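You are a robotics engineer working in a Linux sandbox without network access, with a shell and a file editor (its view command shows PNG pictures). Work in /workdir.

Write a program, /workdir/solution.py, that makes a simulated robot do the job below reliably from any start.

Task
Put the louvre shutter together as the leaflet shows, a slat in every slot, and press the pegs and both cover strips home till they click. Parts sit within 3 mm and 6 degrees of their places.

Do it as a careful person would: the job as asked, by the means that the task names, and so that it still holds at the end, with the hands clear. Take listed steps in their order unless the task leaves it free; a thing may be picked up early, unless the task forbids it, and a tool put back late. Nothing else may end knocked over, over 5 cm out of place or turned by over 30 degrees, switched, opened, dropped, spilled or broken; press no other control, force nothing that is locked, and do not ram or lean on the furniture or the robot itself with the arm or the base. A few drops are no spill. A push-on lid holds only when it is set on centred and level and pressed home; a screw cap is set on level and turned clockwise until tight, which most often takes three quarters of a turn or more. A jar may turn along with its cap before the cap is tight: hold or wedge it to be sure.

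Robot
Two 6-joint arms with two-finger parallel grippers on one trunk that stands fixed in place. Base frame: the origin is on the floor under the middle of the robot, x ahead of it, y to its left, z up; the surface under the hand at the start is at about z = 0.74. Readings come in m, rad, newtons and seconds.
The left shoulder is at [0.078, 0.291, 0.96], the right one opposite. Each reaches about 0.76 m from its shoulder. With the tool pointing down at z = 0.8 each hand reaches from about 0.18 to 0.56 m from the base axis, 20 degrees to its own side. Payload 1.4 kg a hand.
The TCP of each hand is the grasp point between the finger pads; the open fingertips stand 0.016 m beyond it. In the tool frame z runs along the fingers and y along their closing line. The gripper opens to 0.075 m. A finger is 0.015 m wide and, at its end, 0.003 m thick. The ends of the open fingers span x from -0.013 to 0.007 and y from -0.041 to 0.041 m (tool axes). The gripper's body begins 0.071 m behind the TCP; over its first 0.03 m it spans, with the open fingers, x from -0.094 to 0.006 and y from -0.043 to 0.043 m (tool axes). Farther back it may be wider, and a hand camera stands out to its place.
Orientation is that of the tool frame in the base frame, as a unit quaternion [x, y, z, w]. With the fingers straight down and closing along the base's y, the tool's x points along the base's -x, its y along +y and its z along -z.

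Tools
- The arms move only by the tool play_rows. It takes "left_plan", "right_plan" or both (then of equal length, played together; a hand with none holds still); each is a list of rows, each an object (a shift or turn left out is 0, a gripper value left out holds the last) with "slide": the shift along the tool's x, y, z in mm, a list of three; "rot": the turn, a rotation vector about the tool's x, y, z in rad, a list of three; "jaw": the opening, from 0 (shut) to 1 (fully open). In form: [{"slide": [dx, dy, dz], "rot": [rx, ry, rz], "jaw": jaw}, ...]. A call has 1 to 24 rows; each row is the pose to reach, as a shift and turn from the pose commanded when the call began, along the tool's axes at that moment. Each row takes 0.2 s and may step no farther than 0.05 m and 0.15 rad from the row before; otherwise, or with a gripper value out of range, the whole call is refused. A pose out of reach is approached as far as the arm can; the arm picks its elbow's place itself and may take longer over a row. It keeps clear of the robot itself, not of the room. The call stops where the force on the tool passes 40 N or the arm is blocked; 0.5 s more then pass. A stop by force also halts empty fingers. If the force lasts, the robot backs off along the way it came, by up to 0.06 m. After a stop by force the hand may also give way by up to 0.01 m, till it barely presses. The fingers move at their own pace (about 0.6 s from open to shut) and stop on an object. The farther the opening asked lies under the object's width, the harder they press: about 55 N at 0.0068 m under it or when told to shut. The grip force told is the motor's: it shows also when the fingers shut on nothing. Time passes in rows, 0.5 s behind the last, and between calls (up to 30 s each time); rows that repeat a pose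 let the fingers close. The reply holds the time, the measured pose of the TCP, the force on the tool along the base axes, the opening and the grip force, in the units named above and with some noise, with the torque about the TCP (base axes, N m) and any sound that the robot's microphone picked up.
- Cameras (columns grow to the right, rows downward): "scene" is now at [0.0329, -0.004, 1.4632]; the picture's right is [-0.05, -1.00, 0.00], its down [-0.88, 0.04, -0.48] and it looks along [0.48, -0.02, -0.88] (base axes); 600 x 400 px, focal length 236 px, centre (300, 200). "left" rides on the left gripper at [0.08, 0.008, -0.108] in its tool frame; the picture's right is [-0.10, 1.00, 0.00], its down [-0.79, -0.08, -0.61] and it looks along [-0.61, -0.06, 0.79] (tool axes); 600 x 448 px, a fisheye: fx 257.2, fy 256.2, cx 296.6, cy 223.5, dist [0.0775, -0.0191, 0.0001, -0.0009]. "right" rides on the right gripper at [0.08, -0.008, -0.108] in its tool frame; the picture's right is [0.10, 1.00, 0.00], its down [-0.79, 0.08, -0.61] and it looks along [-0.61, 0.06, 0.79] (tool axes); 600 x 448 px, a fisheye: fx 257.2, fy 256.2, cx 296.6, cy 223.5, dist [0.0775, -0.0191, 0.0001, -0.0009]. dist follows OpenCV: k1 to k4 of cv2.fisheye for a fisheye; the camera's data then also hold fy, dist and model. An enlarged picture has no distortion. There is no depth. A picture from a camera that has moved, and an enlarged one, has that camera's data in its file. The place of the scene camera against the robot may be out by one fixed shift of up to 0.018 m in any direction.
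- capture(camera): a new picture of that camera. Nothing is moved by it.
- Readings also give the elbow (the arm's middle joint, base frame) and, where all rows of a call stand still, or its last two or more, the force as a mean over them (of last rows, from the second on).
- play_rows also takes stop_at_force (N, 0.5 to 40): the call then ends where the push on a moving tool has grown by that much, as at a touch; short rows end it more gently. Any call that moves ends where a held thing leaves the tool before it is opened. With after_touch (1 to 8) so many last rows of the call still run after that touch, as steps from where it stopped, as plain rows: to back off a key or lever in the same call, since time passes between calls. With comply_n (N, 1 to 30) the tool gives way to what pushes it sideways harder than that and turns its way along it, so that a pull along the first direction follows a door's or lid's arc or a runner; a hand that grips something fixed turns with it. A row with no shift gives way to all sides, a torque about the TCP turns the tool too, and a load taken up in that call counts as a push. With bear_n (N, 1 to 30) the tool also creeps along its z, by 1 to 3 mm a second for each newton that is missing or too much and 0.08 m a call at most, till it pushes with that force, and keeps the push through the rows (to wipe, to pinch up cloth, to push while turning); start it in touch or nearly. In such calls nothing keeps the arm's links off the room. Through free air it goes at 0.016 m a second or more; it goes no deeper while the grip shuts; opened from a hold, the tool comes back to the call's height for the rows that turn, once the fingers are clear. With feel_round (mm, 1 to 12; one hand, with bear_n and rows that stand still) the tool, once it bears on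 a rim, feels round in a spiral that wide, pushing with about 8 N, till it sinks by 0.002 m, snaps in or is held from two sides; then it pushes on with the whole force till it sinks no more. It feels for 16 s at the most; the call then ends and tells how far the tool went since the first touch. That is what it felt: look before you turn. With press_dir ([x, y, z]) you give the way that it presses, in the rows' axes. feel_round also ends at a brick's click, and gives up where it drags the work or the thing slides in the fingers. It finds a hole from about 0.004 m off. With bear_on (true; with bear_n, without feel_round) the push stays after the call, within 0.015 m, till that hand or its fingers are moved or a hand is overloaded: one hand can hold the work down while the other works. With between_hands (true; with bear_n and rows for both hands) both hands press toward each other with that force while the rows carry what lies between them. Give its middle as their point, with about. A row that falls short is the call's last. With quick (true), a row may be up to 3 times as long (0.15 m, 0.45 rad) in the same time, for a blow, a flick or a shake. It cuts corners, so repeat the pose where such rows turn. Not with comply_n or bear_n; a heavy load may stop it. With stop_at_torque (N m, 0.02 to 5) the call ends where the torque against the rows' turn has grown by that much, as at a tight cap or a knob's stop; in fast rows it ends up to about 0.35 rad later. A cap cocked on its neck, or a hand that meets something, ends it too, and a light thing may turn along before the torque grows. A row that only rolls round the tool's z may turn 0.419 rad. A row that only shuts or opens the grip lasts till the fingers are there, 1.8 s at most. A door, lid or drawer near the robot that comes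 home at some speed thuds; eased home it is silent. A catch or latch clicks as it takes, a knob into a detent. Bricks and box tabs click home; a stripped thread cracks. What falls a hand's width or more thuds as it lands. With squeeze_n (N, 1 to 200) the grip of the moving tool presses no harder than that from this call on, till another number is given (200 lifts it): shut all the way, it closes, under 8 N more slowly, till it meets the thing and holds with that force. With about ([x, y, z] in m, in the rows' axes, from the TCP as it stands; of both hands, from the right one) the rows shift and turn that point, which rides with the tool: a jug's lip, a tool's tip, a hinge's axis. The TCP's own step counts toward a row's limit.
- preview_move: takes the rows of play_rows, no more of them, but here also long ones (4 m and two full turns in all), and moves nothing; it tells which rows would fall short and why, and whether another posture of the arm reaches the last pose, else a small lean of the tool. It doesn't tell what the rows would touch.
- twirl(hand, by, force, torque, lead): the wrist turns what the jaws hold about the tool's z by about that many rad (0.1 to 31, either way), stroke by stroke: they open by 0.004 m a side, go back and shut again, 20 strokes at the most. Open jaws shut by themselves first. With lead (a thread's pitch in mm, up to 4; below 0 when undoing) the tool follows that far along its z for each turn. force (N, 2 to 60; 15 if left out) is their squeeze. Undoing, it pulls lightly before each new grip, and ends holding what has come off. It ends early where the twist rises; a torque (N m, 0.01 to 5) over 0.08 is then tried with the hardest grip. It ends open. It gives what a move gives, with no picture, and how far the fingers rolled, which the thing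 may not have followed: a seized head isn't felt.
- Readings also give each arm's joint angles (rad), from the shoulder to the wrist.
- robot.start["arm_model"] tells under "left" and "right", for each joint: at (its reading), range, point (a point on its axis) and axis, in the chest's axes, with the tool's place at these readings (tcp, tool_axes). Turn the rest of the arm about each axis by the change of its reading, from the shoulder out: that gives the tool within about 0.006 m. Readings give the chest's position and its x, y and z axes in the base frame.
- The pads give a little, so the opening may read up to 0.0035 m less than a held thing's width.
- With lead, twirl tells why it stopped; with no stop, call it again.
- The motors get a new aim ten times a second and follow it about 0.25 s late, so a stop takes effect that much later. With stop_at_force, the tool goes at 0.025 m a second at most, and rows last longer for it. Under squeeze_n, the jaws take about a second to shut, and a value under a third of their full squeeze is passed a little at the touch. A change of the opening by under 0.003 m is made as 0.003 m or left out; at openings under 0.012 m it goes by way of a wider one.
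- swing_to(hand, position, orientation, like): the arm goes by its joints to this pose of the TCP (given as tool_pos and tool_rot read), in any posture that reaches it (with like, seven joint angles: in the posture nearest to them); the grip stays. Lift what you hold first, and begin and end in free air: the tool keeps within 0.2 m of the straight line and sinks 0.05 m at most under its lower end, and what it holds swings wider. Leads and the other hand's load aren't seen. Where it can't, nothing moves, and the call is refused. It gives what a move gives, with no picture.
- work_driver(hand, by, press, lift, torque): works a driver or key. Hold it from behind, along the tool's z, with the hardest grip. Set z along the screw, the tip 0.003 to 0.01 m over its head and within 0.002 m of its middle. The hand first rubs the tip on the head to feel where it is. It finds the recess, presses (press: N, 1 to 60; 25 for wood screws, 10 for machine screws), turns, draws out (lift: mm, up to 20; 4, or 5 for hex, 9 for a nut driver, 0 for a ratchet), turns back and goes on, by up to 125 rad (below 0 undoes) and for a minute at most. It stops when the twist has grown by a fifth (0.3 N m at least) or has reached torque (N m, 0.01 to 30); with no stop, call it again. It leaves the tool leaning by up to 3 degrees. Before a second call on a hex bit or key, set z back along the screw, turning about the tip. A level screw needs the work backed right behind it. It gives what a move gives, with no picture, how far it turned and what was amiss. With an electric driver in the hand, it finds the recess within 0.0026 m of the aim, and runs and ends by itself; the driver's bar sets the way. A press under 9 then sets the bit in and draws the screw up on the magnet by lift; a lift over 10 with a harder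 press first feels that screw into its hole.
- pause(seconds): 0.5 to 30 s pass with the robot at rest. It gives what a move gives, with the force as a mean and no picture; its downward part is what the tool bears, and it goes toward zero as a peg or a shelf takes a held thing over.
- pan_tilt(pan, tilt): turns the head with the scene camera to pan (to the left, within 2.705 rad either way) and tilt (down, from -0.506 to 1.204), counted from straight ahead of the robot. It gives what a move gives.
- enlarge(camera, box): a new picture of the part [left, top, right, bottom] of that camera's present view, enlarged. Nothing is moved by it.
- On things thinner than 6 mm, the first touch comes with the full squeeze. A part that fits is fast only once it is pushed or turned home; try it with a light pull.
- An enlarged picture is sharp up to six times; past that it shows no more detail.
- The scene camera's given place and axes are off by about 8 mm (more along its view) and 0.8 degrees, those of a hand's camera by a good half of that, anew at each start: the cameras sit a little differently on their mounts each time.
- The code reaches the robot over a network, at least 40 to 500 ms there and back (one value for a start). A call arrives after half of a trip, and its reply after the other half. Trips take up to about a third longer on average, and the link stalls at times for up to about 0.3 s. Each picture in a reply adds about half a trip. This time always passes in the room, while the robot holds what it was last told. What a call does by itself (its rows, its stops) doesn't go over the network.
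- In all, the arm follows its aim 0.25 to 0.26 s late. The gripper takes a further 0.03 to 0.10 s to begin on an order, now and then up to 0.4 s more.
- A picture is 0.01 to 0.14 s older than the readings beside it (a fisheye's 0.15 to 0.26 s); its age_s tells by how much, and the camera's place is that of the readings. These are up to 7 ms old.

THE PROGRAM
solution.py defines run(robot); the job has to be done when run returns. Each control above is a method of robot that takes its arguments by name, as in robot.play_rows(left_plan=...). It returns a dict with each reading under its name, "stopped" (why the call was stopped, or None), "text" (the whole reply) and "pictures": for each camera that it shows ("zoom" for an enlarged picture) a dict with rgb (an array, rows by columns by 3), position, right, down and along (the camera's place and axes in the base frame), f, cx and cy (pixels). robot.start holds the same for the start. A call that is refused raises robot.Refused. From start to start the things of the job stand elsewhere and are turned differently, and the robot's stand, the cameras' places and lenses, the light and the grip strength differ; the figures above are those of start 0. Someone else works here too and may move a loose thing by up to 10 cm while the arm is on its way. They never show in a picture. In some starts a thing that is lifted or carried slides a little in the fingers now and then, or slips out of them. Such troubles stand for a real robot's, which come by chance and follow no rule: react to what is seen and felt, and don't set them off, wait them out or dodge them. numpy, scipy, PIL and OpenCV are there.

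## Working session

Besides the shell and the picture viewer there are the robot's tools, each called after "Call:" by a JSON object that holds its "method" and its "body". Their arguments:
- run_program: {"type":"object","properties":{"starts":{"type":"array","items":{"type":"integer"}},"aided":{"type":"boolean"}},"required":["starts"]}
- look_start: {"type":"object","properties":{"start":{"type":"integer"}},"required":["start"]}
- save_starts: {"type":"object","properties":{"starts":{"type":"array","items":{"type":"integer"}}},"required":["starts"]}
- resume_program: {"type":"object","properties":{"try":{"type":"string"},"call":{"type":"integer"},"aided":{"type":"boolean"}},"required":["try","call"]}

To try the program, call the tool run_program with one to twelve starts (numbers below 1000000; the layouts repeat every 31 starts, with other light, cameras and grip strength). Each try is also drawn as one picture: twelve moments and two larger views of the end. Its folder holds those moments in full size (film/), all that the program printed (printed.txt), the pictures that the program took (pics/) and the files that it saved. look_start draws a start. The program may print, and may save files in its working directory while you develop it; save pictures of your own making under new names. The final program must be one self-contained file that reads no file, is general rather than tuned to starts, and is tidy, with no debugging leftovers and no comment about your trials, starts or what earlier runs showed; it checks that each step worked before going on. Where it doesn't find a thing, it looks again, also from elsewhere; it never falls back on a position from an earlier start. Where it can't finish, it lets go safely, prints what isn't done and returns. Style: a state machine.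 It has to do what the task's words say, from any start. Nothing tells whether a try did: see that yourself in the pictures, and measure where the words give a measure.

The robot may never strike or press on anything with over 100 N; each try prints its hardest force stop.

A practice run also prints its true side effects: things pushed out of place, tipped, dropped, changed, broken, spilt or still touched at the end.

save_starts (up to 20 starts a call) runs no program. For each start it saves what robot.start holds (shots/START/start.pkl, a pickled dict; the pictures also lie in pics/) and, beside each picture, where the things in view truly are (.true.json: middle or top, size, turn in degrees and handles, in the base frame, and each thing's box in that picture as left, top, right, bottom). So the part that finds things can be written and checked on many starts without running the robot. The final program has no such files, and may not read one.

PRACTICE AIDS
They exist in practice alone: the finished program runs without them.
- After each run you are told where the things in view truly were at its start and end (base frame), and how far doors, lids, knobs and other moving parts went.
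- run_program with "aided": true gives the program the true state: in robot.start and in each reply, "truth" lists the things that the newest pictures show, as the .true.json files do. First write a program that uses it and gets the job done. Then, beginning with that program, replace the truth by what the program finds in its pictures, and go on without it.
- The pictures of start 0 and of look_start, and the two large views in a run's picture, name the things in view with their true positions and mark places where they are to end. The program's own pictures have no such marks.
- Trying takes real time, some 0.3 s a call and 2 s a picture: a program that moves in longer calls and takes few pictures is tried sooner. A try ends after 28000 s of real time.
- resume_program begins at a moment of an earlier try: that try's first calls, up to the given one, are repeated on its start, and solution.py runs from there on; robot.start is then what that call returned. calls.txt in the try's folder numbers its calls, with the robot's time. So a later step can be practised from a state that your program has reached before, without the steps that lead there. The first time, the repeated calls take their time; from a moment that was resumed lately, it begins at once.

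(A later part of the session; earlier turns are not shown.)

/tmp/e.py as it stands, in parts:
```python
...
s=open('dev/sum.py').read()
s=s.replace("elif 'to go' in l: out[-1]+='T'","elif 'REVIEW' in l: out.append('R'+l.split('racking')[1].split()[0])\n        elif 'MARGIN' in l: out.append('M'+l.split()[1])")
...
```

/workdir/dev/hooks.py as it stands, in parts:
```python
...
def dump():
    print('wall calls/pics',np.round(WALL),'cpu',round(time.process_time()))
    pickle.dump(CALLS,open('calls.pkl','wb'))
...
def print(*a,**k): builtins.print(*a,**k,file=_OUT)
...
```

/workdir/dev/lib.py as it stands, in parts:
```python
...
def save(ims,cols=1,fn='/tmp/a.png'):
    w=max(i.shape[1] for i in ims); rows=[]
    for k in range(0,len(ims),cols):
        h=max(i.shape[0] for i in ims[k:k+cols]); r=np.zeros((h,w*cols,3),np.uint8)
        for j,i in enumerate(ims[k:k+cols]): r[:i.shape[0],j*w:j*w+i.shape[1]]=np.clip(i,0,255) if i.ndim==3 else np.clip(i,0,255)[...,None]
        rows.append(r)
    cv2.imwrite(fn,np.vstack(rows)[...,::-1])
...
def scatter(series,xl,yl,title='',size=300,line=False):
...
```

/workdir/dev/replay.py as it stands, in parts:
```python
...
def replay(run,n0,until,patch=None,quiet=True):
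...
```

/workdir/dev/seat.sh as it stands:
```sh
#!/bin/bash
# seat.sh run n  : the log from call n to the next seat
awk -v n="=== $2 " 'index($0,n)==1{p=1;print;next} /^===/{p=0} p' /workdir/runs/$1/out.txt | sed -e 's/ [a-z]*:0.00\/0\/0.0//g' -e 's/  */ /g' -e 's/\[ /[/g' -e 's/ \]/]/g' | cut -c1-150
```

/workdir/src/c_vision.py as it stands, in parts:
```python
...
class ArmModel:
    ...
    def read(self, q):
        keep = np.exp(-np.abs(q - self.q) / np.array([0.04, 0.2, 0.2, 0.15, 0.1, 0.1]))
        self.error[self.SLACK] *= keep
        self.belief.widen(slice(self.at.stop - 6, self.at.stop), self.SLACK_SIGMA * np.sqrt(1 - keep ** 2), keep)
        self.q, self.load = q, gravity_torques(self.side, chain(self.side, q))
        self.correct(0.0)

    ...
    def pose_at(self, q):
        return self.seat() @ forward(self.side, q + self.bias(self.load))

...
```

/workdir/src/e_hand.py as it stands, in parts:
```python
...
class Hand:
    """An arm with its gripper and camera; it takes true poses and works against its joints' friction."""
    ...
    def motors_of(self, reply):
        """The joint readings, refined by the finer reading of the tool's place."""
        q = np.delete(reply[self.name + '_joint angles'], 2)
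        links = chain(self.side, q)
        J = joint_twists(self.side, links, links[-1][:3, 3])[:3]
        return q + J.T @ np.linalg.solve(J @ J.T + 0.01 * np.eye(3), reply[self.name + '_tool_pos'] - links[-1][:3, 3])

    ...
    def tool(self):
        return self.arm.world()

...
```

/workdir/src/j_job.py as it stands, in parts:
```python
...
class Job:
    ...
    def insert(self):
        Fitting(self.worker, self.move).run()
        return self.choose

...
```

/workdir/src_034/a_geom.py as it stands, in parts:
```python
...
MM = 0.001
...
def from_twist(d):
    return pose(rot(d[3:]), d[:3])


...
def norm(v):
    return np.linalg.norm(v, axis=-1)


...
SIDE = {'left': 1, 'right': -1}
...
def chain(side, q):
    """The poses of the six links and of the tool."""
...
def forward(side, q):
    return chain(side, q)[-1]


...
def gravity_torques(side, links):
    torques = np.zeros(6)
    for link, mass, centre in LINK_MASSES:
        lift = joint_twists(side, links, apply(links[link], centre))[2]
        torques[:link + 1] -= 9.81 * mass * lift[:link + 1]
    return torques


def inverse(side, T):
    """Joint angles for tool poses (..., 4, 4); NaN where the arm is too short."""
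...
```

```bash
cd /workdir && dev/seat.sh 035_start0 108 | grep -v '^brace' | head -60; dev/seat.sh 035_start0 227; python3 dev/rack.py 035 | head -3; cat dev/pg.py dev/rack.py
```

```text
=== 108 t=197.3 wall=459 seat 3 right stile insert 2.4 roll 0.0 taken [-30. 0. 8.] lean [0. 0.]
111 r look stile:0.95/285/3.0
113 r look stile:0.97/235/0.4
114 r at grasp [0.1 -0.1 -1. -0.8 0.3 -4.4] F [0.8 -0.2 -0.6] w 48.4
118 r look held stile:0.84/149/1.1 stile:0.91/344/2.4 rail:0.67/94/0.0 rail:0.69/35/0.2
120 l look stile:0.92/320/0.4 wider0.55>0.54 rail:0.55/107/0.5 rail:0.83/55/0.2
123 l braced [1.3 -6. 2.4 10.5 3.3 0.2] F [-0.5 0.1 21.4] w 0.0
126 r look stile:0.87/154/0.1 stile:0.82/237/1.3 rail:0.77/91/0.5
127 l look stile:0.10/292/1.9 stile:0.78/260/6.8 wider0.52>0.57 rail:0.52/81/0.8 rail:0.99/28/0.1
127 r ready [3.7 -1.5 -0.3 0. 0. 0.] F [1.4 0.6 -3.] w 35.6
129 r look stile:0.88/154/0.0 stile:0.82/243/0.2 rail:0.82/85/0.2
130 l look stile:0.75/293/2.1 stile:0.92/289/0.1 wider0.60>0.61 rail:0.60/77/0.2 rail:0.98/28/0.1
130 r ready [2.7 1.2 0.5 0. -0. 4.8] F [1.3 0.6 -1.2] w 35.6
132 r look stile:0.89/154/0.1 stile:0.83/242/0.3 rail:0.74/87/0.2
133 l look stile:0.76/294/0.4 stile:0.94/290/0.1 wider0.60>0.61 rail:0.60/79/0.1 rail:0.99/28/0.1
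133 r ready [3.4 0.4 0.3 0. -0. 4.4] F [2.1 -0.3 -2.2] w 35.6
134 r slide 0.8 1 27.3 [2.1 0.5 -0.5 23.1 0. 1.7] F [3.4 -0.6 -0.2] w 35.6
135 r slide 2.0 5 26.0 [0.6 0.1 -0.2 4.5 0. -0.3] F [0.6 -0.3 1.] w 35.6
136 r slide 2.0 1 27.0 [1.9 0.4 -0.3 14.6 0. 1.3] F [3.9 -0.3 0.7] w 35.6
137 r slide 3.2 5 26.3 [0.9 0.1 -0.3 9.4 0. 0.] F [2. -0.6 1.8] w 35.6
138 r slide 4.4 5 26.6 [2. 0.2 -0.4 10.8 0. 0.5] F [2.8 0.3 1.1] w 35.6
139 r slide 5.0 5 26.6 [1.9 0.2 -0.4 5. -0. 0.9] F [3.5 -0.4 2.4] w 35.6
140 r look stile:0.87/154/0.1 stile:0.84/226/1.8 rail:0.89/85/0.9
141 l look stile:0.77/290/0.6 stile:0.93/290/0.1 rail:0.64/73/0.1 rail:1.00/27/0.1
144 r look stile:0.86/149/0.2 stile:0.83/246/1.8 rail:0.88/85/0.9
145 l look stile:0.78/294/0.7 stile:0.92/292/0.7 rail:0.64/78/0.1 rail:1.00/28/0.0
145 r ready [2.1 0.8 0.1 -0. -0. 3.] F [2.1 1. -1.8] w 35.6
147 r look stile:0.87/154/0.1 stile:0.82/238/0.5 rail:0.84/85/0.2
148 l look stile:0.77/293/0.1 stile:0.92/290/0.1 rail:0.63/77/0.0 rail:0.99/28/0.0
148 r ready [2.6 1.1 0.2 3.6 -0. 5.1] F [1.7 1.1 -1.7] w 35.6
150 r look stile:0.87/154/0.1 stile:0.85/243/0.2 rail:0.88/83/0.3
151 l look stile:0.78/293/0.1 stile:0.94/290/0.0 rail:0.61/77/0.1 rail:1.00/28/0.0
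151 r ready [2.1 0.3 0.2 1.1 -0. 9.5] F [1.1 1.2 -0.7] w 35.6
152 r slide 0.8 1 17.3 [-0. 1.1 -0.5 1.9 -0. 6.6] F [4.8 3.4 -0.6] w 35.6
153 r look stile:0.87/154/0.1 stile:0.83/231/1.4 rail:0.97/74/0.5
154 l look stile:0.84/284/0.2 stile:0.89/291/1.3 wider0.57>0.57 rail:0.57/50/0.1 rail:0.99/24/0.2
155 r slide 0.8 1 3.0 [-0.2 1. -0. 6.2 -0. 5.6] F [3.1 1.2 1.6] w 35.6
156 r slide 0.9 1 2.6 [-0.1 1. 0.2 14.3 -0. 5.1] F [2.8 1. 3.5] w 35.6
157 r slide 2.1 5 2.1 [-0.5 0.9 -0.1 9.1 -0. 4.9] F [1.3 0.8 1.8] w 35.6
158 r slide 3.3 5 2.1 [-0.2 1. -0.2 12.8 -0.2 5.6] F [2.4 0.8 2.3] w 35.6
159 r slide 4.5 5 1.8 [-0.4 0.8 0. 11.1 -1.1 3.9] F [3.6 1.2 1.5] w 35.6
160 r slide 5.7 5 1.5 [-0.3 0.9 -0.1 8. -3.5 4.7] F [3.7 -0.2 2.1] w 35.6
161 r slide 6.9 5 1.4 [0.3 1.1 -0.1 6.4 -3.4 6.2] F [6.1 0.7 1.2] w 35.6
162 r slide 7.0 5 0.9 [0.3 1.1 -0. 2.5 -4.1 6.7] F [6.2 0. 1.1] w 35.6
164 r look stile:0.77/152/0.1 stile:0.82/231/0.6 rail:0.99/65/0.2
165 l look stile:0.75/263/1.2 stile:0.95/291/0.3 wider0.46>0.46 rail:0.46/40/0.2 rail:0.99/21/0.3
165 r square 0.5 1.6 F [-1. -0.9 1.5] w 35.6
172 r look stile:0.89/280/0.8 wider0.52>0.54 rail:0.52/70/0.5 rail:0.42/10/0.1 stile:0.95/228/0.8
173 l look stile:0.73/338/5.7 wider0.46>0.44 rail:0.46/46/0.1 rail:0.98/23/0.4 stile:0.87/310/1.4
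 seated stile 0.5 [-0.6 -0.6 0.5 -5.7 -2.1 -1.7]
 inspect stile 0.9 1.7 0 0 0
=== 227 t=379.0 wall=860 seat 6 right peg insert 0.7 roll 0 taken [0.5 -0.2 28.5] lean [0. 0.]
229 r look peg holder:0.60/165/4.0 peg:0.93/74/0.5 peg:0.83/77/0.2
231 r look peg:0.86/74/1.6
232 r at grasp [1.1 1.7 1.2 -6.2 -4.7 3.7] F [0.7 0.4 0.1] w 20.5
236 r look held peg:0.94/82/2.1 stile:0.69/258/1.1 stile:0.93/392/1.2 rail:0.97/115/0.2 rail:0.95/84/0.1
238 r look peg:0.67/89/0.2 stile:0.80/162/0.9 rail:0.99/46/0.0
238 r ready [2.1 2. 1.4 0. 0. 0.] F [0.1 0.3 0.2] w 6.6
240 r look peg:0.68/89/0.2 stile:0.85/165/0.2 rail:1.00/47/0.1
240 r ready [2.1 1.4 0.8 0. 0. 0.] F [-0.8 -0.7 -0.2] w 6.6
242 r look peg:0.71/89/0.2 stile:0.83/168/0.1 rail:0.99/47/0.1
242 r ready [1.9 1.7 0. 0. 0. 0.] F [-0.8 0. 0.3] w 6.6
243 r slide 0.0 1 26.8 [1.3 0.4 -0. 0. 0. 0.] F [-1.4 0.5 9.1] w 6.6
244 r slide 0.0 1 26.9 [0.8 0.5 -0. 0. 0. 0.] F [-0.9 0.2 7.7] w 6.6
245 r look peg:0.68/87/0.2 stile:0.84/153/0.2 rail:0.99/45/0.1
 miss [-1.1 -2.3 0.]
248 r look peg:0.71/89/0.3 stile:0.83/163/0.4 rail:1.00/48/0.1
248 r ready [1.7 -0.3 1. 0. 0. 0.] F [-0.5 -0.7 1.1] w 6.6
250 r look peg:0.68/89/0.3 stile:0.84/170/0.4 rail:0.99/45/0.1
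250 r ready [1.4 2.1 0.9 -0.2 1.1 0.] F [-0.4 0.2 -0.1] w 6.6
252 r look peg:0.72/89/0.2 stile:0.84/169/0.2 rail:1.00/47/0.1
252 r ready [0.6 1.1 1.2 -0. 2.9 -0.] F [0.5 -1.2 0.9] w 6.6
253 r slide 0.0 1 25.9 [0.2 1.6 -0. -0.3 2.9 0.] F [-1. 0.4 7.8] w 6.6
254 r slide 0.0 1 26.0 [-0. 1.8 -0. -1.9 2.6 0.] F [-2.2 0.3 7.4] w 6.6
255 r look peg:0.72/83/0.2 stile:0.87/150/0.6 rail:0.99/44/0.1
 miss [-1.9 -0.3 0.]
258 r look held peg:0.93/89/1.1 stile:0.72/263/1.4 stile:0.95/392/0.7 rail:0.97/114/0.1 rail:0.92/83/0.1
259 r look SCENE wider0.00>0.00 stile:0.95/100/1.2 stile:0.89/21/0.8
261 r look peg:0.79/89/0.6 stile:0.81/173/1.0 rail:0.99/44/0.5
261 r ready [0.2 2. 1.1 -0.1 14.9 -0.] F [0.1 -0.6 0.4] w 6.6
263 r look peg:0.77/89/0.7 stile:0.84/166/0.7 rail:0.99/47/0.1
263 r ready [1.4 0.7 0.5 -0.1 7.6 -2.3] F [-0.6 0.4 1.] w 6.6
265 r look peg:0.75/89/0.5 stile:0.86/167/0.1 rail:0.99/48/0.1
265 r ready [1.9 1.2 0.8 -0. 7.9 -0.] F [0.7 -0.1 0.2] w 6.6
266 r slide 0.0 1 23.8 [-0.2 -0.3 -0. -1. 0.9 0.] F [-0.4 -0.2 5.5] w 6.6
267 r slide 0.0 1 23.8 [-0.4 -0.3 0. -1.2 0.6 0.] F [0.2 0.1 6.5] w 6.6
268 r look peg:0.82/68/0.7 stile:0.88/144/0.2 rail:0.99/46/0.1
 miss [1.3 0.6 0.]
271 r look held peg:0.97/89/0.6 stile:0.69/271/0.7 stile:0.94/392/0.4 rail:0.97/114/0.3 rail:0.96/99/0.1
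272 r look SCENE wider0.00>0.00 stile:0.95/119/0.6 stile:0.94/35/0.5
274 r look peg:0.75/87/0.4 stile:0.85/172/0.4 rail:1.00/45/0.0
274 r ready [1.1 3.7 2.3 -0. -0. -0.2] F [0.1 -0.2 0.6] w 6.6
276 r look peg:0.74/88/0.3 stile:0.87/169/0.4 rail:0.99/47/0.2
276 r ready [0.2 0.9 1. -0. 2.5 -0.7] F [-0.1 -0.6 0.2] w 6.6
277 r slide 0.0 1 22.4 [-0.7 -0.3 0. -0. -0. -0.2] F [-1.5 0.7 5.3] w 6.6
278 r slide 0.0 1 22.4 [-0.8 -0.4 0. -0. -0. -0.5] F [-1.1 -0.3 5.9] w 6.6
279 r look peg:0.78/66/0.3 stile:0.86/133/0.6 rail:0.99/47/0.1
280 r slide 0.0 1 22.0 [-0.2 -1.5 -0. -2.3 7. 0.1] F [-2.5 0.6 19.] w 6.6
281 r slide 4.0 1 22.2 [-0.9 -0.8 0. -0. -0. -0.1] F [0.6 0. 5.7] w 6.6
282 r pressed 10 22.2 [-1.8 -1.5 -22.1 -0. -0. -0.9] F [0. 0.7 15.7] w 6.6
283 r pressed 16 22.2 [-1.2 -1.7 -22.1 0.6 -0. -1.6] F [-1.4 0.3 21.4] w 6.6
287 r look stile:0.84/132/0.6 stile:0.94/391/0.3 rail:0.97/114/0.2 rail:0.90/69/0.3 wider0.38>0.43 peg:0.38/96/5.0
 seated peg 22.2 [-0. -0. 22.2 0. 0. 0.]
 inspect peg 22.2 0.0 0 0 0
035_start0 4:-1.4 5:-1.4 6:0.6 7:-0.4 8:-0.4 9:-1.4 10:0.1 11:0.1 12:1.1 13:1.1 14:1.1 15:1.6 16:2.6 d [np.float64(157.0)]
035_start3 4:-0.8 5:-0.8 6:-0.3 7:-0.8 8:0.2 9:-3.9 10:-2.9 11:-0.9 12:-0.9 13:-0.9 14:-0.9 15:0.1 16:3.1 17:0.1 18:0.1 d [np.float64(157.0)]
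035_start4  d []
import pickle,sys,numpy as np
run,a,b=sys.argv[1],int(sys.argv[2]),int(sys.argv[3])
for c in pickle.load(open(f'/workdir/runs/{run}/calls.pkl','rb')):
    if a<=c['n']<=b:
        t=c['r'].get('truth') or []; h=[k[:-5] for k in c['a'] if k.endswith('_plan')]
        if not h: continue
        p=np.array(c['r'][h[0]+'_tool_pos'])
        near=lambda n,k=1:[([round(v*1e3) for v in x['centre']],x['yaw'],x['tilt']) for x in sorted([x for x in t if x['name']==n],key=lambda x:np.linalg.norm(x['centre']-p))[:k]]
        print(c['n'],np.round(p*1e3,1),*near('walnut peg'),*near('tenoned rail'),*near('slotted stile',2))
import pickle,sys,glob,numpy as np
for d in sorted(glob.glob(f'/workdir/runs/{sys.argv[1]}_*'),key=lambda s:int(s.split('start')[1])):
    marks={int(l.split()[1]):int(l.split()[5]) for l in open(d+'/out.txt') if l.startswith('===')}
    out={}
    for c in pickle.load(open(d+'/calls.pkl','rb')):
        t=c['r'].get('truth') or []
        S=[x for x in t if x['name']=='slotted stile']; R=[x for x in t if x['name']=='tenoned rail']
        seat=marks[max([k for k in marks if k<c['n']],default=min(marks))]
        if len(S)==2 and len(R)==2 and seat>3:
            s=np.array([x['centre'] for x in S]); u=np.subtract(R[1]['centre'],R[0]['centre']); u/=np.linalg.norm(u)
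            if u[1]<0: u=-u
            e=s[np.argsort(s[:,0])]; e=e[1]-e[0]
            out.setdefault(seat,[]).append((u@e*1e3,np.linalg.norm(e)*1e3))
    print(d.split('/')[-1],' '.join(f'{k}:{v[-1][0]:.1f}' for k,v in out.items()),'d',[round(v[-1][1],1) for v in out.values()][-1:])
```

```bash
cd /workdir && python3 dev/pg.py 035_start0 227 290 | cut -c1-200; python3 dev/ov.py 035_start0:276:276 035_start0:279:279 035_start0:287:287 035_start0:271:271; cat dev/ov.py
```

```text
228 [ 330.7 -289.8  831.8] ([297, 78, 764], -11.0, 1) ([370, -197, 756], -90.0, 0) ([292, -59, 756], 90.0, 0) ([449, -61, 756], 90.0, 0)
230 [ 331.5 -292.   807.2] ([332, -289, 765], 102.0, 0) ([370, -197, 756], -90.0, 0) ([292, -59, 756], 90.0, 0) ([449, -61, 756], 90.0, 0)
232 [ 330.2 -289.7  790.3] ([332, -289, 765], 102.0, 0) ([370, -197, 756], -90.0, 0) ([292, -59, 756], 90.0, 0) ([449, -61, 756], 90.0, 0)
233 [ 331.1 -289.7  789.7] ([331, -289, 766], 111.0, 0) ([370, -197, 756], -90.0, 0) ([292, -59, 756], 90.0, 0) ([449, -61, 756], 90.0, 0)
234 [ 329.9 -290.6  814.4] ([330, -289, 790], 111.0, 0) ([370, -197, 756], -90.0, 0) ([292, -59, 756], 90.0, 0) ([449, -61, 756], 90.0, 0)
235 [ 289.6 -197.2  842.8] ([289, -197, 817], 140.0, 0) ([370, -197, 756], -90.0, 0) ([292, -59, 756], 90.0, 0) ([449, -61, 756], 90.0, 0)
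237 [ 296.1 -200.3  821.4] ([295, -199, 796], 140.0, 0) ([370, -197, 756], -90.0, 0) ([292, -59, 756], 90.0, 0) ([449, -61, 756], 90.0, 0)
239 [ 296.4 -199.6  822.2] ([296, -199, 797], 140.0, 0) ([370, -197, 756], -90.0, 0) ([292, -59, 756], 90.0, 0) ([449, -61, 756], 90.0, 0)
241 [ 296.2 -199.8  823.3] ([295, -199, 798], 140.0, 0) ([370, -197, 756], -90.0, 0) ([292, -59, 756], 90.0, 0) ([449, -61, 756], 90.0, 0)
243 [ 296.3 -199.8  817.1] ([295, -200, 792], 140.0, 0) ([370, -197, 756], -90.0, 0) ([292, -59, 756], 90.0, 0) ([449, -61, 756], 90.0, 0)
244 [ 296.1 -199.4  817.1] ([295, -200, 792], 140.0, 0) ([370, -197, 756], -90.0, 0) ([292, -59, 756], 90.0, 0) ([449, -61, 756], 90.0, 0)
246 [ 295.7 -199.8  827.7] ([295, -200, 802], 141.0, 0) ([370, -197, 756], -90.0, 0) ([292, -59, 756], 90.0, 0) ([449, -61, 756], 90.0, 0)
247 [ 298.9 -197.   822.7] ([298, -197, 798], 141.0, 0) ([370, -197, 756], -90.0, 0) ([292, -59, 756], 90.0, 0) ([449, -61, 756], 90.0, 0)
249 [ 296.4 -197.9  823. ] ([296, -198, 798], 141.0, 0) ([370, -197, 756], -90.0, 0) ([292, -59, 756], 90.0, 0) ([449, -61, 756], 90.0, 0)
251 [ 297.1 -196.9  823. ] ([296, -197, 798], 141.0, 0) ([370, -197, 756], -90.0, 0) ([292, -59, 756], 90.0, 0) ([449, -61, 756], 90.0, 0)
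253 [ 295.7 -198.   817.2] ([295, -198, 792], 141.0, 1) ([370, -197, 756], -90.0, 0) ([292, -59, 756], 90.0, 0) ([449, -61, 756], 90.0, 0)
254 [ 295.9 -198.9  817.2] ([295, -198, 792], 141.0, 1) ([370, -197, 756], -90.0, 0) ([292, -59, 756], 90.0, 0) ([449, -61, 756], 90.0, 0)
256 [ 297.2 -199.4  829. ] ([296, -198, 804], 141.0, 1) ([370, -197, 756], -90.0, 0) ([292, -59, 756], 90.0, 0) ([449, -61, 756], 90.0, 0)
257 [ 290.6 -204.7  846.5] ([289, -203, 821], 141.0, 1) ([370, -197, 756], -90.0, 0) ([292, -59, 756], 90.0, 0) ([449, -61, 756], 90.0, 0)
260 [ 298.  -197.7  823.9] ([297, -198, 799], 141.0, 0) ([370, -197, 756], -90.0, 0) ([292, -59, 756], 90.0, 0) ([449, -61, 756], 90.0, 0)
262 [ 299.8 -199.4  824.9] ([299, -199, 800], 141.0, 1) ([370, -197, 756], -90.0, 0) ([292, -59, 756], 90.0, 0) ([449, -61, 756], 90.0, 0)
264 [ 300.  -200.8  825.2] ([299, -200, 800], 141.0, 1) ([370, -197, 756], -90.0, 0) ([292, -59, 756], 90.0, 0) ([449, -61, 756], 90.0, 0)
266 [ 299.4 -199.   816.9] ([298, -199, 793], 141.0, 1) ([370, -197, 756], -90.0, 0) ([292, -59, 756], 90.0, 0) ([449, -61, 756], 90.0, 0)
267 [ 299.5 -199.3  816.9] ([298, -199, 793], 141.0, 1) ([370, -197, 756], -90.0, 0) ([292, -59, 756], 90.0, 0) ([449, -61, 756], 90.0, 0)
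269 [ 300.  -201.1  831.2] ([299, -199, 806], 141.0, 1) ([370, -197, 756], -90.0, 0) ([292, -59, 756], 90.0, 0) ([449, -61, 756], 90.0, 0)
270 [ 293.8 -204.7  848.7] ([293, -203, 823], 141.0, 1) ([370, -197, 756], -90.0, 0) ([292, -59, 756], 90.0, 0) ([449, -61, 756], 90.0, 0)
273 [ 297.5 -204.   824.7] ([296, -202, 800], 141.0, 1) ([370, -197, 756], -90.0, 0) ([292, -59, 756], 90.0, 0) ([449, -61, 756], 90.0, 0)
275 [ 299.6 -201.9  826.7] ([299, -201, 802], 141.0, 1) ([370, -197, 756], -90.0, 0) ([292, -59, 756], 90.0, 0) ([449, -61, 756], 90.0, 0)
277 [ 300.  -203.   816.9] ([299, -201, 793], 141.0, 1) ([370, -197, 756], -90.0, 0) ([292, -59, 756], 90.0, 0) ([449, -61, 756], 90.0, 0)
278 [ 300.1 -203.1  816.9] ([299, -201, 793], 141.0, 1) ([370, -197, 756], -90.0, 0) ([292, -59, 756], 90.0, 0) ([449, -61, 756], 90.0, 0)
280 [ 300.1 -203.3  816.2] ([299, -201, 793], 141.0, 2) ([370, -197, 756], -90.0, 0) ([292, -59, 756], 90.0, 0) ([449, -61, 756], 90.0, 0)
281 [ 299.  -203.5  816.7] ([299, -202, 793], 141.0, 2) ([370, -197, 756], -90.0, 0) ([292, -59, 756], 90.0, 0) ([449, -61, 756], 90.0, 0)
282 [ 299.  -203.2  816.2] ([299, -202, 793], 141.0, 2) ([370, -197, 756], -90.0, 0) ([292, -59, 756], 90.0, 0) ([449, -61, 756], 90.0, 0)
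283 [ 298.6 -203.   815.8] ([299, -202, 793], 141.0, 2) ([370, -197, 756], -90.0, 0) ([292, -59, 756], 90.0, 0) ([449, -61, 756], 90.0, 0)
284 [ 300.  -203.9  817.2] ([299, -202, 793], 141.0, 2) ([370, -197, 756], -90.0, 0) ([292, -59, 756], 90.0, 0) ([449, -61, 756], 90.0, 0)
285 [ 299.7 -203.9  816.7] ([291, -188, 776], 13.0, 90) ([370, -197, 756], -90.0, 0) ([292, -59, 756], 90.0, 0) ([449, -61, 756], 90.0, 0)
286 [ 299.9 -207.1  835.4] ([291, -188, 776], 13.0, 90) ([370, -197, 756], -90.0, 0) ([292, -59, 756], 90.0, 0) ([449, -61, 756], 90.0, 0)
288 [ 127.6 -410.1  999.3] ([337, -320, 765], 102.0, 0) ([370, -197, 756], -90.0, 0) ([292, -59, 756], 90.0, 0) ([449, -61, 756], 90.0, 0)
289 [442.1 -30.8 827.5] ([445, 76, 764], -148.0, 1) ([371, 77, 756], 90.0, 0) ([449, -61, 756], 90.0, 0) ([292, -59, 756], 90.0, 0)
"""ov.py run:n0:n[:name] ... -> crops round the fitted bodies, /tmp/a.png"""
import sys; sys.path.insert(0,'/workdir/dev')
from replay import *
import numpy as np,cv2
tiles=[]
for arg in sys.argv[1:]:
    run,n0,n1,*name=arg.split(':'); n0,n1=int(n0),int(n1); got=[]
    def patch(G,j):
        C=G['Cell']; old=C.see
        def see(self,view,body,least=None):
            if G['NCALL'][0]==n1:
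                fit=self.fit(view,body)
                if len(fit.edges):
                    px,nn,J=fit.project(fit.offset); w,s=fit.measure(px,nn,3); got.append((view,body.name,px,(s>0)&(abs(w)<1),fit.score))
            return old(self,view,body,least)
        C.see=see
    replay(run,n0,n1,patch)
    sel=[g for g in got if not name or g[1]==name[0]][:1 if name else 99]; P=np.vstack([g[2] for g in sel]); c=(P.min(0)+P.max(0))/2; r=max(np.ptp(P,axis=0).max()/2+25,45); sc=300/r
    M=np.array([[sc,0,300-sc*c[0]],[0,sc,300-sc*c[1]]]); im=cv2.warpAffine(np.uint8(got[0][0].rgb),M,(600,600),flags=cv2.INTER_CUBIC)
    for g in got:
        for u,ok in zip(g[2],g[3]): cv2.circle(im,tuple(np.round(M@np.r_[u,1]).astype(int).tolist()),1,(0,255,0) if ok else (255,0,0),-1)
    cv2.putText(im,arg+' '+' '.join(f'{g[4]:.2f}' for g in sel),(4,14),0,.5,(255,255,255)); tiles.append(im)
while len(tiles)%min(3,len(tiles)): tiles.append(tiles[0]*0)
k=min(3,len(tiles)); cv2.imwrite('/tmp/a.png',np.vstack([np.hstack(tiles[i:i+k]) for i in range(0,len(tiles),k)])[...,::-1])Traceback (most recent call last):
  File "/workdir/dev/ov.py", line 17, in <module>
    replay(run,n0,n1,patch)
    ~~~~~~^^^^^^^^^^^^^^^^^
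  File "/workdir/dev/replay.py", line 28, in replay
    j,G['NCALL'][0]=pickle.load(open(f'{d}/state_{n0}.pkl','rb')); j.cell.robot=Robot()
                                ~~~~^^^^^^^^^^^^^^^^^^^^^^^^^^^^
FileNotFoundError: [Errno 2] No such file or directory: '/workdir/runs/035_start0/state_276.pkl'
```

```bash
cd /workdir && cat dev/replay.py; python3 dev/ov.py 035_start0:227:236:peg 035_start0:227:242 035_start0:227:245 035_start0:227:271:peg 035_start0:227:276 035_start0:227:279 2>&1 | tail -3
```

```text
"""replay(run, state_n, until, hook): re-runs a try's own program on its recorded replies."""
import pickle,sys,types,io,os,builtins
class Done(BaseException): pass
def replay(run,n0,until,patch=None,quiet=True):
    d=f'/workdir/runs/{run}'
    calls={c['n']:c for c in pickle.load(open(d+'/calls.pkl','rb'))}
    pics={}; f=open(d+'/logs.pkl','rb')
    while True:
        try: l=pickle.load(f); pics[l['n']]=l
        except EOFError: break
    os.makedirs('/tmp/rp',exist_ok=True); os.chdir('/tmp/rp')
    m=types.ModuleType('<run_path>'); sys.modules['<run_path>']=m; G=m.__dict__
    exec(compile(open(d+'/solution.py').read(),'sol','exec'),G)
    G['_alias']=lambda:None; G['save_state']=lambda j:None
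    G['print']=(lambda *a,**k:None) if quiet else builtins.print
    class Robot:
        class Refused(Exception): pass
        def __getattr__(s,name):
            def f(**a):
                n=G['NCALL'][0]+1
                if n>until: raise Done
                if name in('capture','enlarge'):
                    l=pics[n]; assert l['cam']==a['camera'],(n,l['cam'],a)
                    return {'pictures':{a['camera'] if name=='capture' else 'zoom':l['pic']}}
                assert calls[n]['control']==name
                return calls[n]['r']
            return f
    j,G['NCALL'][0]=pickle.load(open(f'{d}/state_{n0}.pkl','rb')); j.cell.robot=Robot()
    last=max(n for n,l in pics.items() if n<=n0 and l['cam']=='scene' and l['box'] is None)
    j.cell.overview=G['View'](pics[last]['pic'],j.cell.head)
    if patch: patch(G,j)
    try: j.run(j.choose)
    except Done: pass
    return G,j
```

View /tmp/a.png

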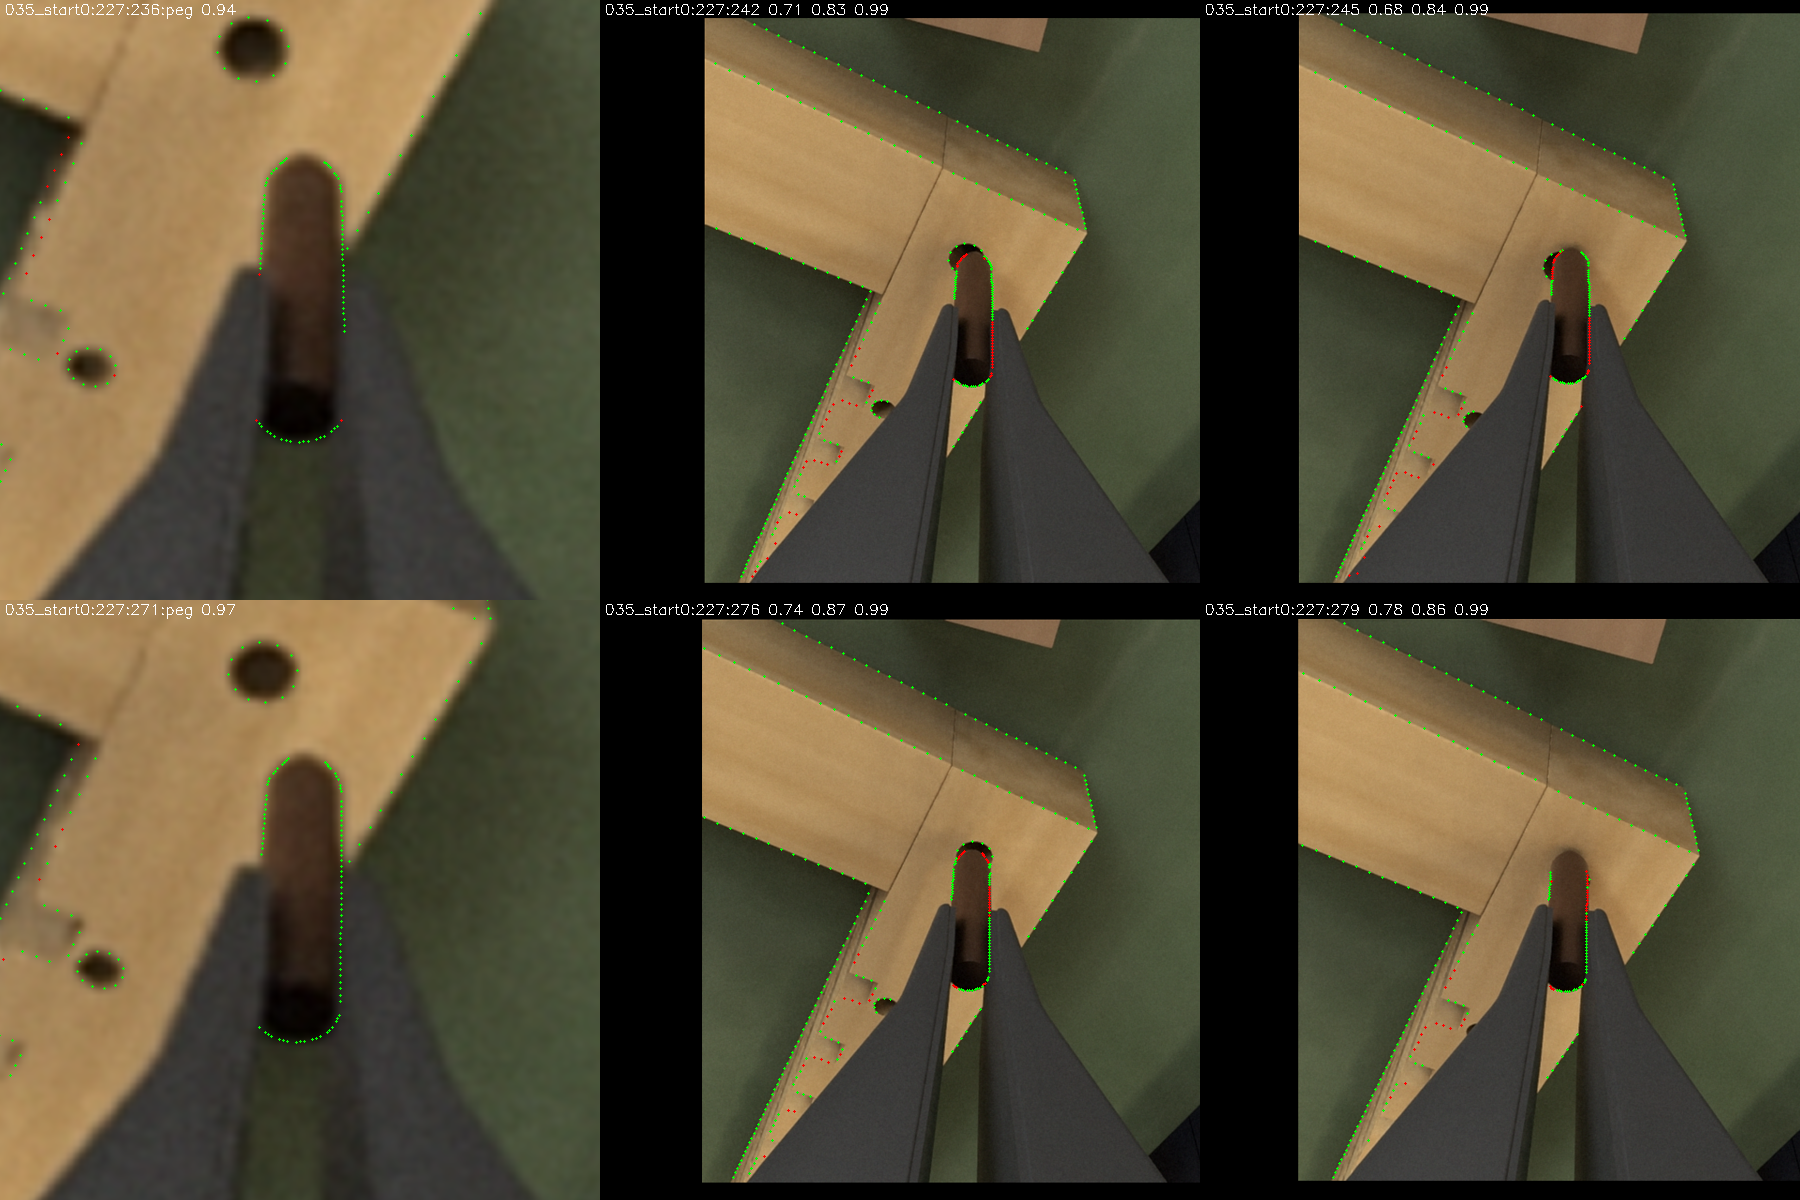

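```bash
cd /workdir && cat > dev/jt.py <<'EOF'
import sys; sys.path.insert(0,'/workdir/dev')
from replay import *
import numpy as np
run,n0,n1=sys.argv[1],int(sys.argv[2]),int(sys.argv[3])
def patch(G,j):
    H=G['Hand']; old=H.go
    def go(s,goals,learn=.85,**k):
        q0=s.arm.q.copy(); lag=s.lag.copy(); old(s,goals,learn,**k)
        f=lambda v:' '.join(f'{x*1e3:5.1f}' for x in v)
        e=G['twist'](s.arm.pose_at(goals[-1]),s.tool())[:3]
        builtins.print(G['NCALL'][0],'move',f(np.clip(goals[-1]-q0,-.099,.099)),'| err',f(s.arm.q-goals[-1]),'| drag',' '.join(f'{x:4.1f}' for x in s.drag),'| lag',f(lag),'| mm',f(e),learn)
    H.go=go
replay(run,n0,n1,patch)
EOF
python3 dev/jt.py 035_start0 227 280
```

```text
228 move -99.0 -99.0  99.0 -39.3  47.0 -99.0 | err   8.9  -8.6  -8.9  10.5   4.7   4.1 | drag -1.0 -1.0  1.0 -1.0  1.0 -1.0 | lag   1.0   0.2  -7.8   5.7   2.1  -3.3 | mm  -2.4  -1.6  -4.1 0.85
230 move  -0.4  74.5  17.1 -78.8  -0.7  -5.8 | err  -6.3   6.4  -2.1   1.0  -1.6  -6.0 | drag -1.0  1.0  1.0 -1.0  0.3 -1.0 | lag  -6.6   7.6  -0.3  -3.2  -1.9  -6.8 | mm   1.6  -0.1   1.3 0.5
232 move   7.2  48.1  12.9 -59.8  -2.9   7.2 | err  -5.8   0.5   4.5  -3.6  -6.3  -1.8 | drag  1.0  1.0  1.0 -1.0 -1.0  1.0 | lag  -3.4   4.4   0.8  -3.8  -1.9  -3.8 | mm   0.9   1.0   1.2 0
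234 move  -0.5 -72.4 -36.0  99.0   0.0  -0.5 | err   0.5   3.0   3.5  -1.5  -3.5  -3.3 | drag  0.5 -1.0 -1.0  1.0 -1.0  0.5 | lag  -3.4   4.4   0.8  -3.8  -1.9  -3.8 | mm  -0.1   1.5   1.5 0.5
235 move  99.0 -99.0  55.9  99.0  -9.3 -99.0 | err   4.7   0.4  -0.8  -7.6  -2.5   6.7 | drag  1.0 -1.0  1.0  1.0 -1.0 -1.0 | lag  -3.4   2.9  -1.0  -3.0  -0.1  -3.8 | mm  -2.1  -1.5   0.1 0.85
237 move -14.0  71.8  14.5 -86.0   0.2 -14.0 | err  -4.2   6.6  -4.3   6.4  -1.5  -5.1 | drag -0.6  1.0  1.0 -1.0 -0.8 -0.6 | lag  -7.4   2.5  -0.3   3.5   2.0  -9.5 | mm   1.0   0.5   0.7 0.5
239 move   6.0   4.3 -12.6   8.2  -0.1   6.0 | err  -4.6  -1.7   3.3  -4.3  -1.1  -3.0 | drag  1.0  1.0  1.0 -1.0 -0.9  1.0 | lag  -7.4  -0.8   1.8   0.3   2.0  -9.5 | mm   1.0  -0.1   0.3 0.5
241 move   6.3   3.9  -9.1   5.1  -0.1   6.3 | err  -5.7  -1.9  -0.6   4.1  -2.8  -8.2 | drag  1.0  1.0  1.0 -1.0 -1.0  1.0 | lag  -5.1   0.1   0.2   2.4   2.5  -8.0 | mm   1.1   0.1  -0.5 0.5
243 move   6.4  43.0  12.6 -55.7  -0.1   6.4 | err  -3.3 -19.1 -13.1  35.5   2.0  -0.9 | drag  1.0  1.0  1.0 -1.0 -1.0  1.0 | lag  -2.3   1.0   0.5   0.4   3.9  -3.9 | mm   1.1   0.3  -7.3 0
244 move   4.8  23.0   8.7 -31.8  -0.1   4.8 | err  -2.9 -23.2  -8.6  31.7  -0.0  -5.1 | drag  1.0  1.0  1.0 -1.0 -1.0  1.0 | lag  -2.3   1.0   0.5   0.4   3.9  -3.9 | mm   0.8   0.5  -7.4 0
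246 move   5.0 -19.1 -27.0  46.0  -0.1   5.0 | err  -4.1  -3.3   2.4   3.4  -1.5  -4.0 | drag  1.0 -1.0 -1.0  1.0 -1.0  1.0 | lag  -2.3   1.0   0.5   0.4   3.9  -3.9 | mm   1.1   1.1  -0.3 0
247 move   6.0  21.0  -4.5 -16.6  -0.2   6.0 | err  -5.7   4.3  -3.0  -3.4  -2.4  -4.0 | drag  1.0  1.0  1.0 -1.0 -1.0  1.0 | lag  -2.3   1.0   0.5   0.4   3.9  -3.9 | mm   0.8  -1.6   0.6 0.5
249 move   6.5  -2.7  -1.9   4.5  -0.2   6.5 | err  -1.8   1.5   1.0   0.9  -1.3   0.3 | drag  1.0  1.0  1.0 -1.0 -1.0  1.0 | lag   0.5  -1.2   2.0   2.1   5.1  -1.9 | mm   0.4   0.8   0.6 0.5
251 move   2.6   4.9 -11.0   5.5  -1.1   2.7 | err   1.3   0.4   3.8  -6.9   1.0  -0.5 | drag  1.0  1.0  1.0 -1.0 -1.0  1.0 | lag   1.4  -1.9   1.4   1.7   5.7  -2.0 | mm  -0.2  -0.1   0.8 0.5
253 move   0.1  35.9  15.0 -51.5  -2.8   0.1 | err   1.3 -17.7 -10.2  32.8   1.8   4.9 | drag  1.0  1.0  1.0 -1.0 -1.0  1.0 | lag   0.8  -2.1  -0.4   5.1   5.2  -1.8 | mm   0.1   1.4  -6.4 0
254 move  -2.1  22.2   4.4 -27.5  -2.7  -2.1 | err   2.6 -22.3  -4.5  29.2   2.1  -3.1 | drag -0.7  1.0  1.0 -1.0 -1.0 -0.7 | lag   0.8  -2.1  -0.4   5.1   5.2  -1.8 | mm  -0.0   1.8  -6.5 0
256 move  -3.3 -20.7 -31.3  49.8  -4.7  -2.2 | err   2.8  -2.8  -0.0   6.3   2.6   0.9 | drag -1.0 -1.0 -1.0  1.0 -1.0 -1.0 | lag   0.8  -2.1  -0.4   5.1   5.2  -1.8 | mm  -0.1   1.1  -0.8 0
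257 move  -2.8 -67.2  -0.1  63.2  -2.6  -0.8 | err  -0.9  -4.7  -0.0   8.6   3.3  -2.5 | drag -1.0 -1.0 -1.0  1.0 -1.0 -1.0 | lag   0.8  -2.1  -0.4   5.1   5.2  -1.8 | mm   1.1   1.3  -1.3 0.85
260 move   5.0  93.3  -5.6 -87.9  -0.4   5.0 | err   2.4  -0.5   2.8  -3.4  -1.3   1.7 | drag  1.0  1.0  1.0 -1.0 -1.0  1.0 | lag   1.6   1.9  -0.4  -2.2   2.4   0.3 | mm  -0.8   0.4   0.5 0.5
262 move -10.0   0.1  -8.5   5.6 -14.4  -9.9 | err  -1.1   0.4  -0.6   0.0   1.0  -2.8 | drag -0.6  1.0  1.0 -1.0 -1.0 -0.6 | lag   0.3   2.2  -1.8  -0.5   3.0  -0.5 | mm   0.4  -0.4  -0.1 0.5
264 move  -0.2   0.2  -4.5   2.7  -7.4   2.1 | err  -1.6   4.6  -3.8   2.3   2.5   1.8 | drag -0.6  1.0  1.0 -1.0 -1.0  1.0 | lag   0.3   2.0  -1.5  -0.5   2.5  -0.5 | mm   0.8  -0.4   0.2 0.5
266 move   1.8  35.9  15.0 -52.5  -7.8   1.9 | err   0.8  -9.3 -10.1  20.3   0.7   2.8 | drag  1.0  1.0  1.0 -1.0 -1.0  1.0 | lag   0.3  -0.3   0.4  -1.7   1.3  -1.4 | mm  -0.4  -0.4  -4.3 0
267 move  -0.8   9.8   9.5 -20.4  -0.7  -0.8 | err   1.2 -10.0  -9.4  20.6   0.3  -1.2 | drag  0.2  1.0  1.0 -1.0 -1.0  0.2 | lag   0.3  -0.3   0.4  -1.7   1.3  -1.4 | mm  -0.5  -0.3  -4.3 0
269 move  -3.3 -32.6 -27.3  58.7  -6.7  -3.2 | err  -1.8  -4.0  -0.1   2.8  -1.3   0.2 | drag -1.0 -1.0 -1.0  1.0 -1.0 -1.0 | lag   0.3  -0.3   0.4  -1.7   1.3  -1.4 | mm   0.2   0.1  -1.0 0
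270 move   0.7 -66.5   0.6  65.9  -0.0   0.7 | err  -1.1  -7.2   0.5  -1.3  -0.1  -2.9 | drag -0.3 -1.0 -0.4  1.0 -1.0 -0.3 | lag   0.3  -0.3   0.4  -1.7   1.3  -1.4 | mm   0.0  -1.1  -1.6 0.85
273 move  -1.0  78.4  15.8 -94.2   0.0  -1.0 | err   0.3   3.6   2.5   2.7  -3.0  -1.9 | drag -0.6  1.0  1.0 -1.0 -1.0 -0.6 | lag   0.3   5.8   0.4  -0.6   1.3  -1.4 | mm  -0.2   2.1   1.4 0.5
275 move   1.3   6.9 -20.0  13.0  -0.0   1.5 | err   1.7   0.3  -0.6  -2.0  -2.0   3.6 | drag  0.7  1.0  1.0 -1.0 -1.0  0.9 | lag   0.3   4.0  -0.8  -1.9   2.8  -1.4 | mm  -0.9  -0.4   0.1 0.5
277 move  -0.9  35.2  17.1 -52.7  -2.5  -0.2 | err   1.6  -6.0  -7.6  14.0  -0.7   1.4 | drag -0.2  1.0  1.0 -1.0 -1.0  0.7 | lag   0.3   3.9  -0.5  -0.9   3.9  -1.4 | mm  -0.8  -0.5  -2.9 0
278 move  -2.2   6.8   6.5 -13.2   0.0  -2.0 | err   2.8  -6.8  -6.6  13.1   0.3   2.3 | drag -0.9  1.0  1.0 -1.0 -1.0 -0.9 | lag   0.3   3.9  -0.5  -0.9   3.9  -1.4 | mm  -0.9  -0.3  -2.9 0
280 move  -1.7  40.4  26.3 -71.3  -8.3   8.2 | err   3.0 -35.0 -33.5  71.8   6.4   5.5 | drag -0.2  1.0  1.0 -1.0 -1.0  1.0 | lag   0.3   3.9  -0.5  -0.9   3.9  -1.4 | mm  -0.8  -1.6 -15.1 0
```

```bash
cd /workdir && cat dev/fr3.py dev/fr4.py | cut -c1-220; cat dev/calls.py
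```

```text
exec(open('/workdir/dev/lib.py').read())
np.set_printoptions(precision=1,suppress=True,linewidth=200)
ims=[]
for s in (1,2,4,5,7,19):
    R=pickle.load(open(f'/tmp/fr_032_start{s}.pkl','rb'))
    for h in ('left','right'):
        r=[x for x in R if x['hand']==h and not x['force'] and x['caller'] in('travel','fetch','enter','release','withdraw','arrive','touch') and np.linalg.norm(x['F'])<3.5]
        # total needed offset: aim - q - give, vs drag
        off=np.array([x['aim']-x['q']-x['give'] for x in r])*1e3; d=np.array([x['d'] for x in r]); q=np.array([x['q'] for x in r])
        mv=np.array([x['goals'][-1]-(x['goals'][-2] if len(x['goals'])>1 else x['q0']) for x in r])*1e3
        out=[];sd=[]
        for k in range(6):
            ok=np.abs(mv[:,k])>4
            load=np.array([gravity_torques(SIDE[h],chain(SIDE[h],qq))[k] for qq in q])
            X=np.c_[d[:,k],np.ones(len(d)),load][ok]; c=np.linalg.lstsq(X,off[ok,k],rcond=1e-6)[0]; out.append(c[0]); sd.append(np.median(np.abs(off[ok,k]-X@c))*1.48)
        print(s,h[0],len(r),'friction',np.array(out),'sd',np.array(sd))
        if s in(5,19) and h=='left' or s==4 and h=='right':
            for k in range(6): ims.append(scatter([(np.clip(mv[:,k],-29,29),off[:,k]-np.median(off[:,k]))],(-30,30),(-20,20),f'{s}{h[0]} j{k}',260))
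save(ims,6)
exec(open('/workdir/dev/lib.py').read())
np.set_printoptions(formatter={'float':lambda v:f'{v:5.1f}'},linewidth=200)
G=collections.defaultdict(list)
for s in (1,2,4,5,7,19):
    R=pickle.load(open(f'/tmp/fr_032_start{s}.pkl','rb'))
    for h in ('left','right'):
        r=[x for x in R if x['hand']==h]
        for p,x in zip(r,r[1:]):
            if x['force'] or np.linalg.norm(x['F'])>3.5: continue
            key=(p['caller'],x['caller'],x['learn'])
            e=(x['goals'][-1]-x['q'])*1e3; c=twist(forward(SIDE[h],x['goals'][-1]),forward(SIDE[h],x['q']))*1e3
            G[key].append(np.r_[e,c,x['d'],x['d0'],(x['goals'][-1]-x['q0'])*1e3])
for k,v in G.items():
    v=np.array(v)
    if len(v)>25:
        print(k,len(v)); print('   mean',v[:,:6].mean(0),v[:,6:9].mean(0)); print('   sd  ',v[:,:6].std(0),v[:,6:9].std(0)); print('   e*d ',(v[:,:6]*v[:,12:18]).mean(0),' rev',np.array([ (v[:,j]*v[:,12+j])[v[:,12+j]*v[:
v=np.array(G[('fetch','fetch',0)]); ims=[scatter([(v[v[:,12+j]*v[:,18+j]<0,24+j],v[v[:,12+j]*v[:,18+j]<0,j]),(v[v[:,12+j]*v[:,18+j]>0,24+j],v[v[:,12+j]*v[:,18+j]>0,j])],(-30,30) if j in(0,4,5) else (-120,120),(-15,15),f'
v=np.array(G[('travel','fetch',0.5)]); ims+=[scatter([(v[v[:,12+j]*v[:,18+j]<0,24+j],v[v[:,12+j]*v[:,18+j]<0,j]),(v[v[:,12+j]*v[:,18+j]>0,24+j],v[v[:,12+j]*v[:,18+j]>0,j])],(-30,30) if j in(0,4,5) else (-120,120),(-15,15
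save(ims,6)
import pickle,sys,numpy as np
np.set_printoptions(precision=1,suppress=True,linewidth=200)
run,a,b=sys.argv[1],int(sys.argv[2]),int(sys.argv[3])
for c in pickle.load(open(f'/workdir/runs/{run}/calls.pkl','rb')):
    if a<=c['n']<=b:
        for h in('left','right'):
            p=c['a'].get(h+'_plan')
            if p:
                r=c['r']; print(c['n'],h[0],len(p),'rows',np.array(p[-1]['slide']),np.array(p[-1]['rot'])*1e3,[round(x['jaw']*75,1) for x in p if 'jaw' in x],'pos',np.array(r[h+'_tool_pos'])*1e3,'F',np.array(r[h+'_force']),'w',round(r[h+'_grip_width']*1e3,1),r.get('heard') or '')
```

```bash
cd /workdir && cat > dev/lag1.py <<'EOF'
exec(open('/workdir/dev/lib.py').read())
np.set_printoptions(formatter={'float':lambda v:f'{v:6.2f}'},linewidth=200)
FR=Hand.FRICTION*(1+Hand.FLEX)*0+Hand.FRICTION
def series(d):
    st=pickle.load(open(f"/workdir/shots/{d.split('start')[1]}/start.pkl",'rb')); out={h:[] for h in SIDE}
    marks={int(l.split()[1]):int(l.split()[5]) for l in open(d+'/out.txt') if l.startswith('===')}
    calls=pickle.load(open(d+'/calls.pkl','rb'))
    for h,side in SIDE.items():
        mot=lambda r:Hand.motors_of(types.SimpleNamespace(name=h,side=side),r)
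        aim=mot(st); T=forward(side,aim); m=aim.copy(); last=mot(st)
        for c in calls:
            rows=c['a'].get(h+'_plan')
            if not rows: continue
            r=c['r']; qs=[inverse(side,T@from_twist(np.r_[np.array(x['slide'])*MM,x['rot']])) for x in rows]; q=c['q'][h]; M=mot(r)
            if r['stopped'] or 'out of reach' in r['text']: T=forward(side,M); out[h].append(None); last=M; continue
            T=forward(side,qs[-1]); p=last.copy(); lagnow=0
            a0=aim; vel=np.zeros(6); d_=np.zeros(6); run=np.zeros(6)
            for a in qs:
                dq=a-a0; a0=a; mv=np.abs(dq)>1e-5
                run=np.where(mv,np.where(np.sign(dq)==np.sign(run),run+dq,dq),run); vel=np.where(np.abs(dq).max()>1e-5,dq,vel)
            seat=marks[max([k for k in marks if k<c['n']],default=min(marks))]
            out[h].append(dict(n=c['n'],seat=seat,rows=len(rows),res=qs[-1]-M,run=run,vel=vel,moved=M-last,F=np.array(r[h+'_force']),q=M,far=np.abs(qs[-1]-aim).max(),w=r[h+'_grip_width'],load=gravity_torques(side,chain(side,M))))
            aim=qs[-1]; last=M
    return out
if __name__=='__main__':
    D={d.split('/')[-1]:series(d) for d in sorted(glob.glob('/workdir/runs/035_*'))}
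    pickle.dump(D,open('/tmp/lag.pkl','wb'))
EOF
python3 dev/lag1.py; cat > dev/lag2.py <<'EOF'
exec(open('/workdir/dev/lib.py').read())
D=pickle.load(open('/tmp/lag.pkl','rb')); ims=[]
for name,h in (('035_start0','right'),('035_start3','left'),('035_start15','left')):
    S=[x for x in D[name][h] if x and 4<=x['seat']<17 and norm(x['F'])<3]
    for j in range(6):
        ser=[]
        for far in (0,1):
            for sg in (1,-1):
                s=[x for x in S if (x['far']>.25)==far and x['run'][j]*sg>.012]; ser.append(([x['n'] for x in s],[x['res'][j]*1e3 for x in s]))
        ims.append(scatter(ser,(S[0]['n'],S[-1]['n']),(-25,25),f'{name[4:]} j{j}',300))
save(ims,6)
EOF
python3 dev/lag2.py
```

```text
(no output)
```

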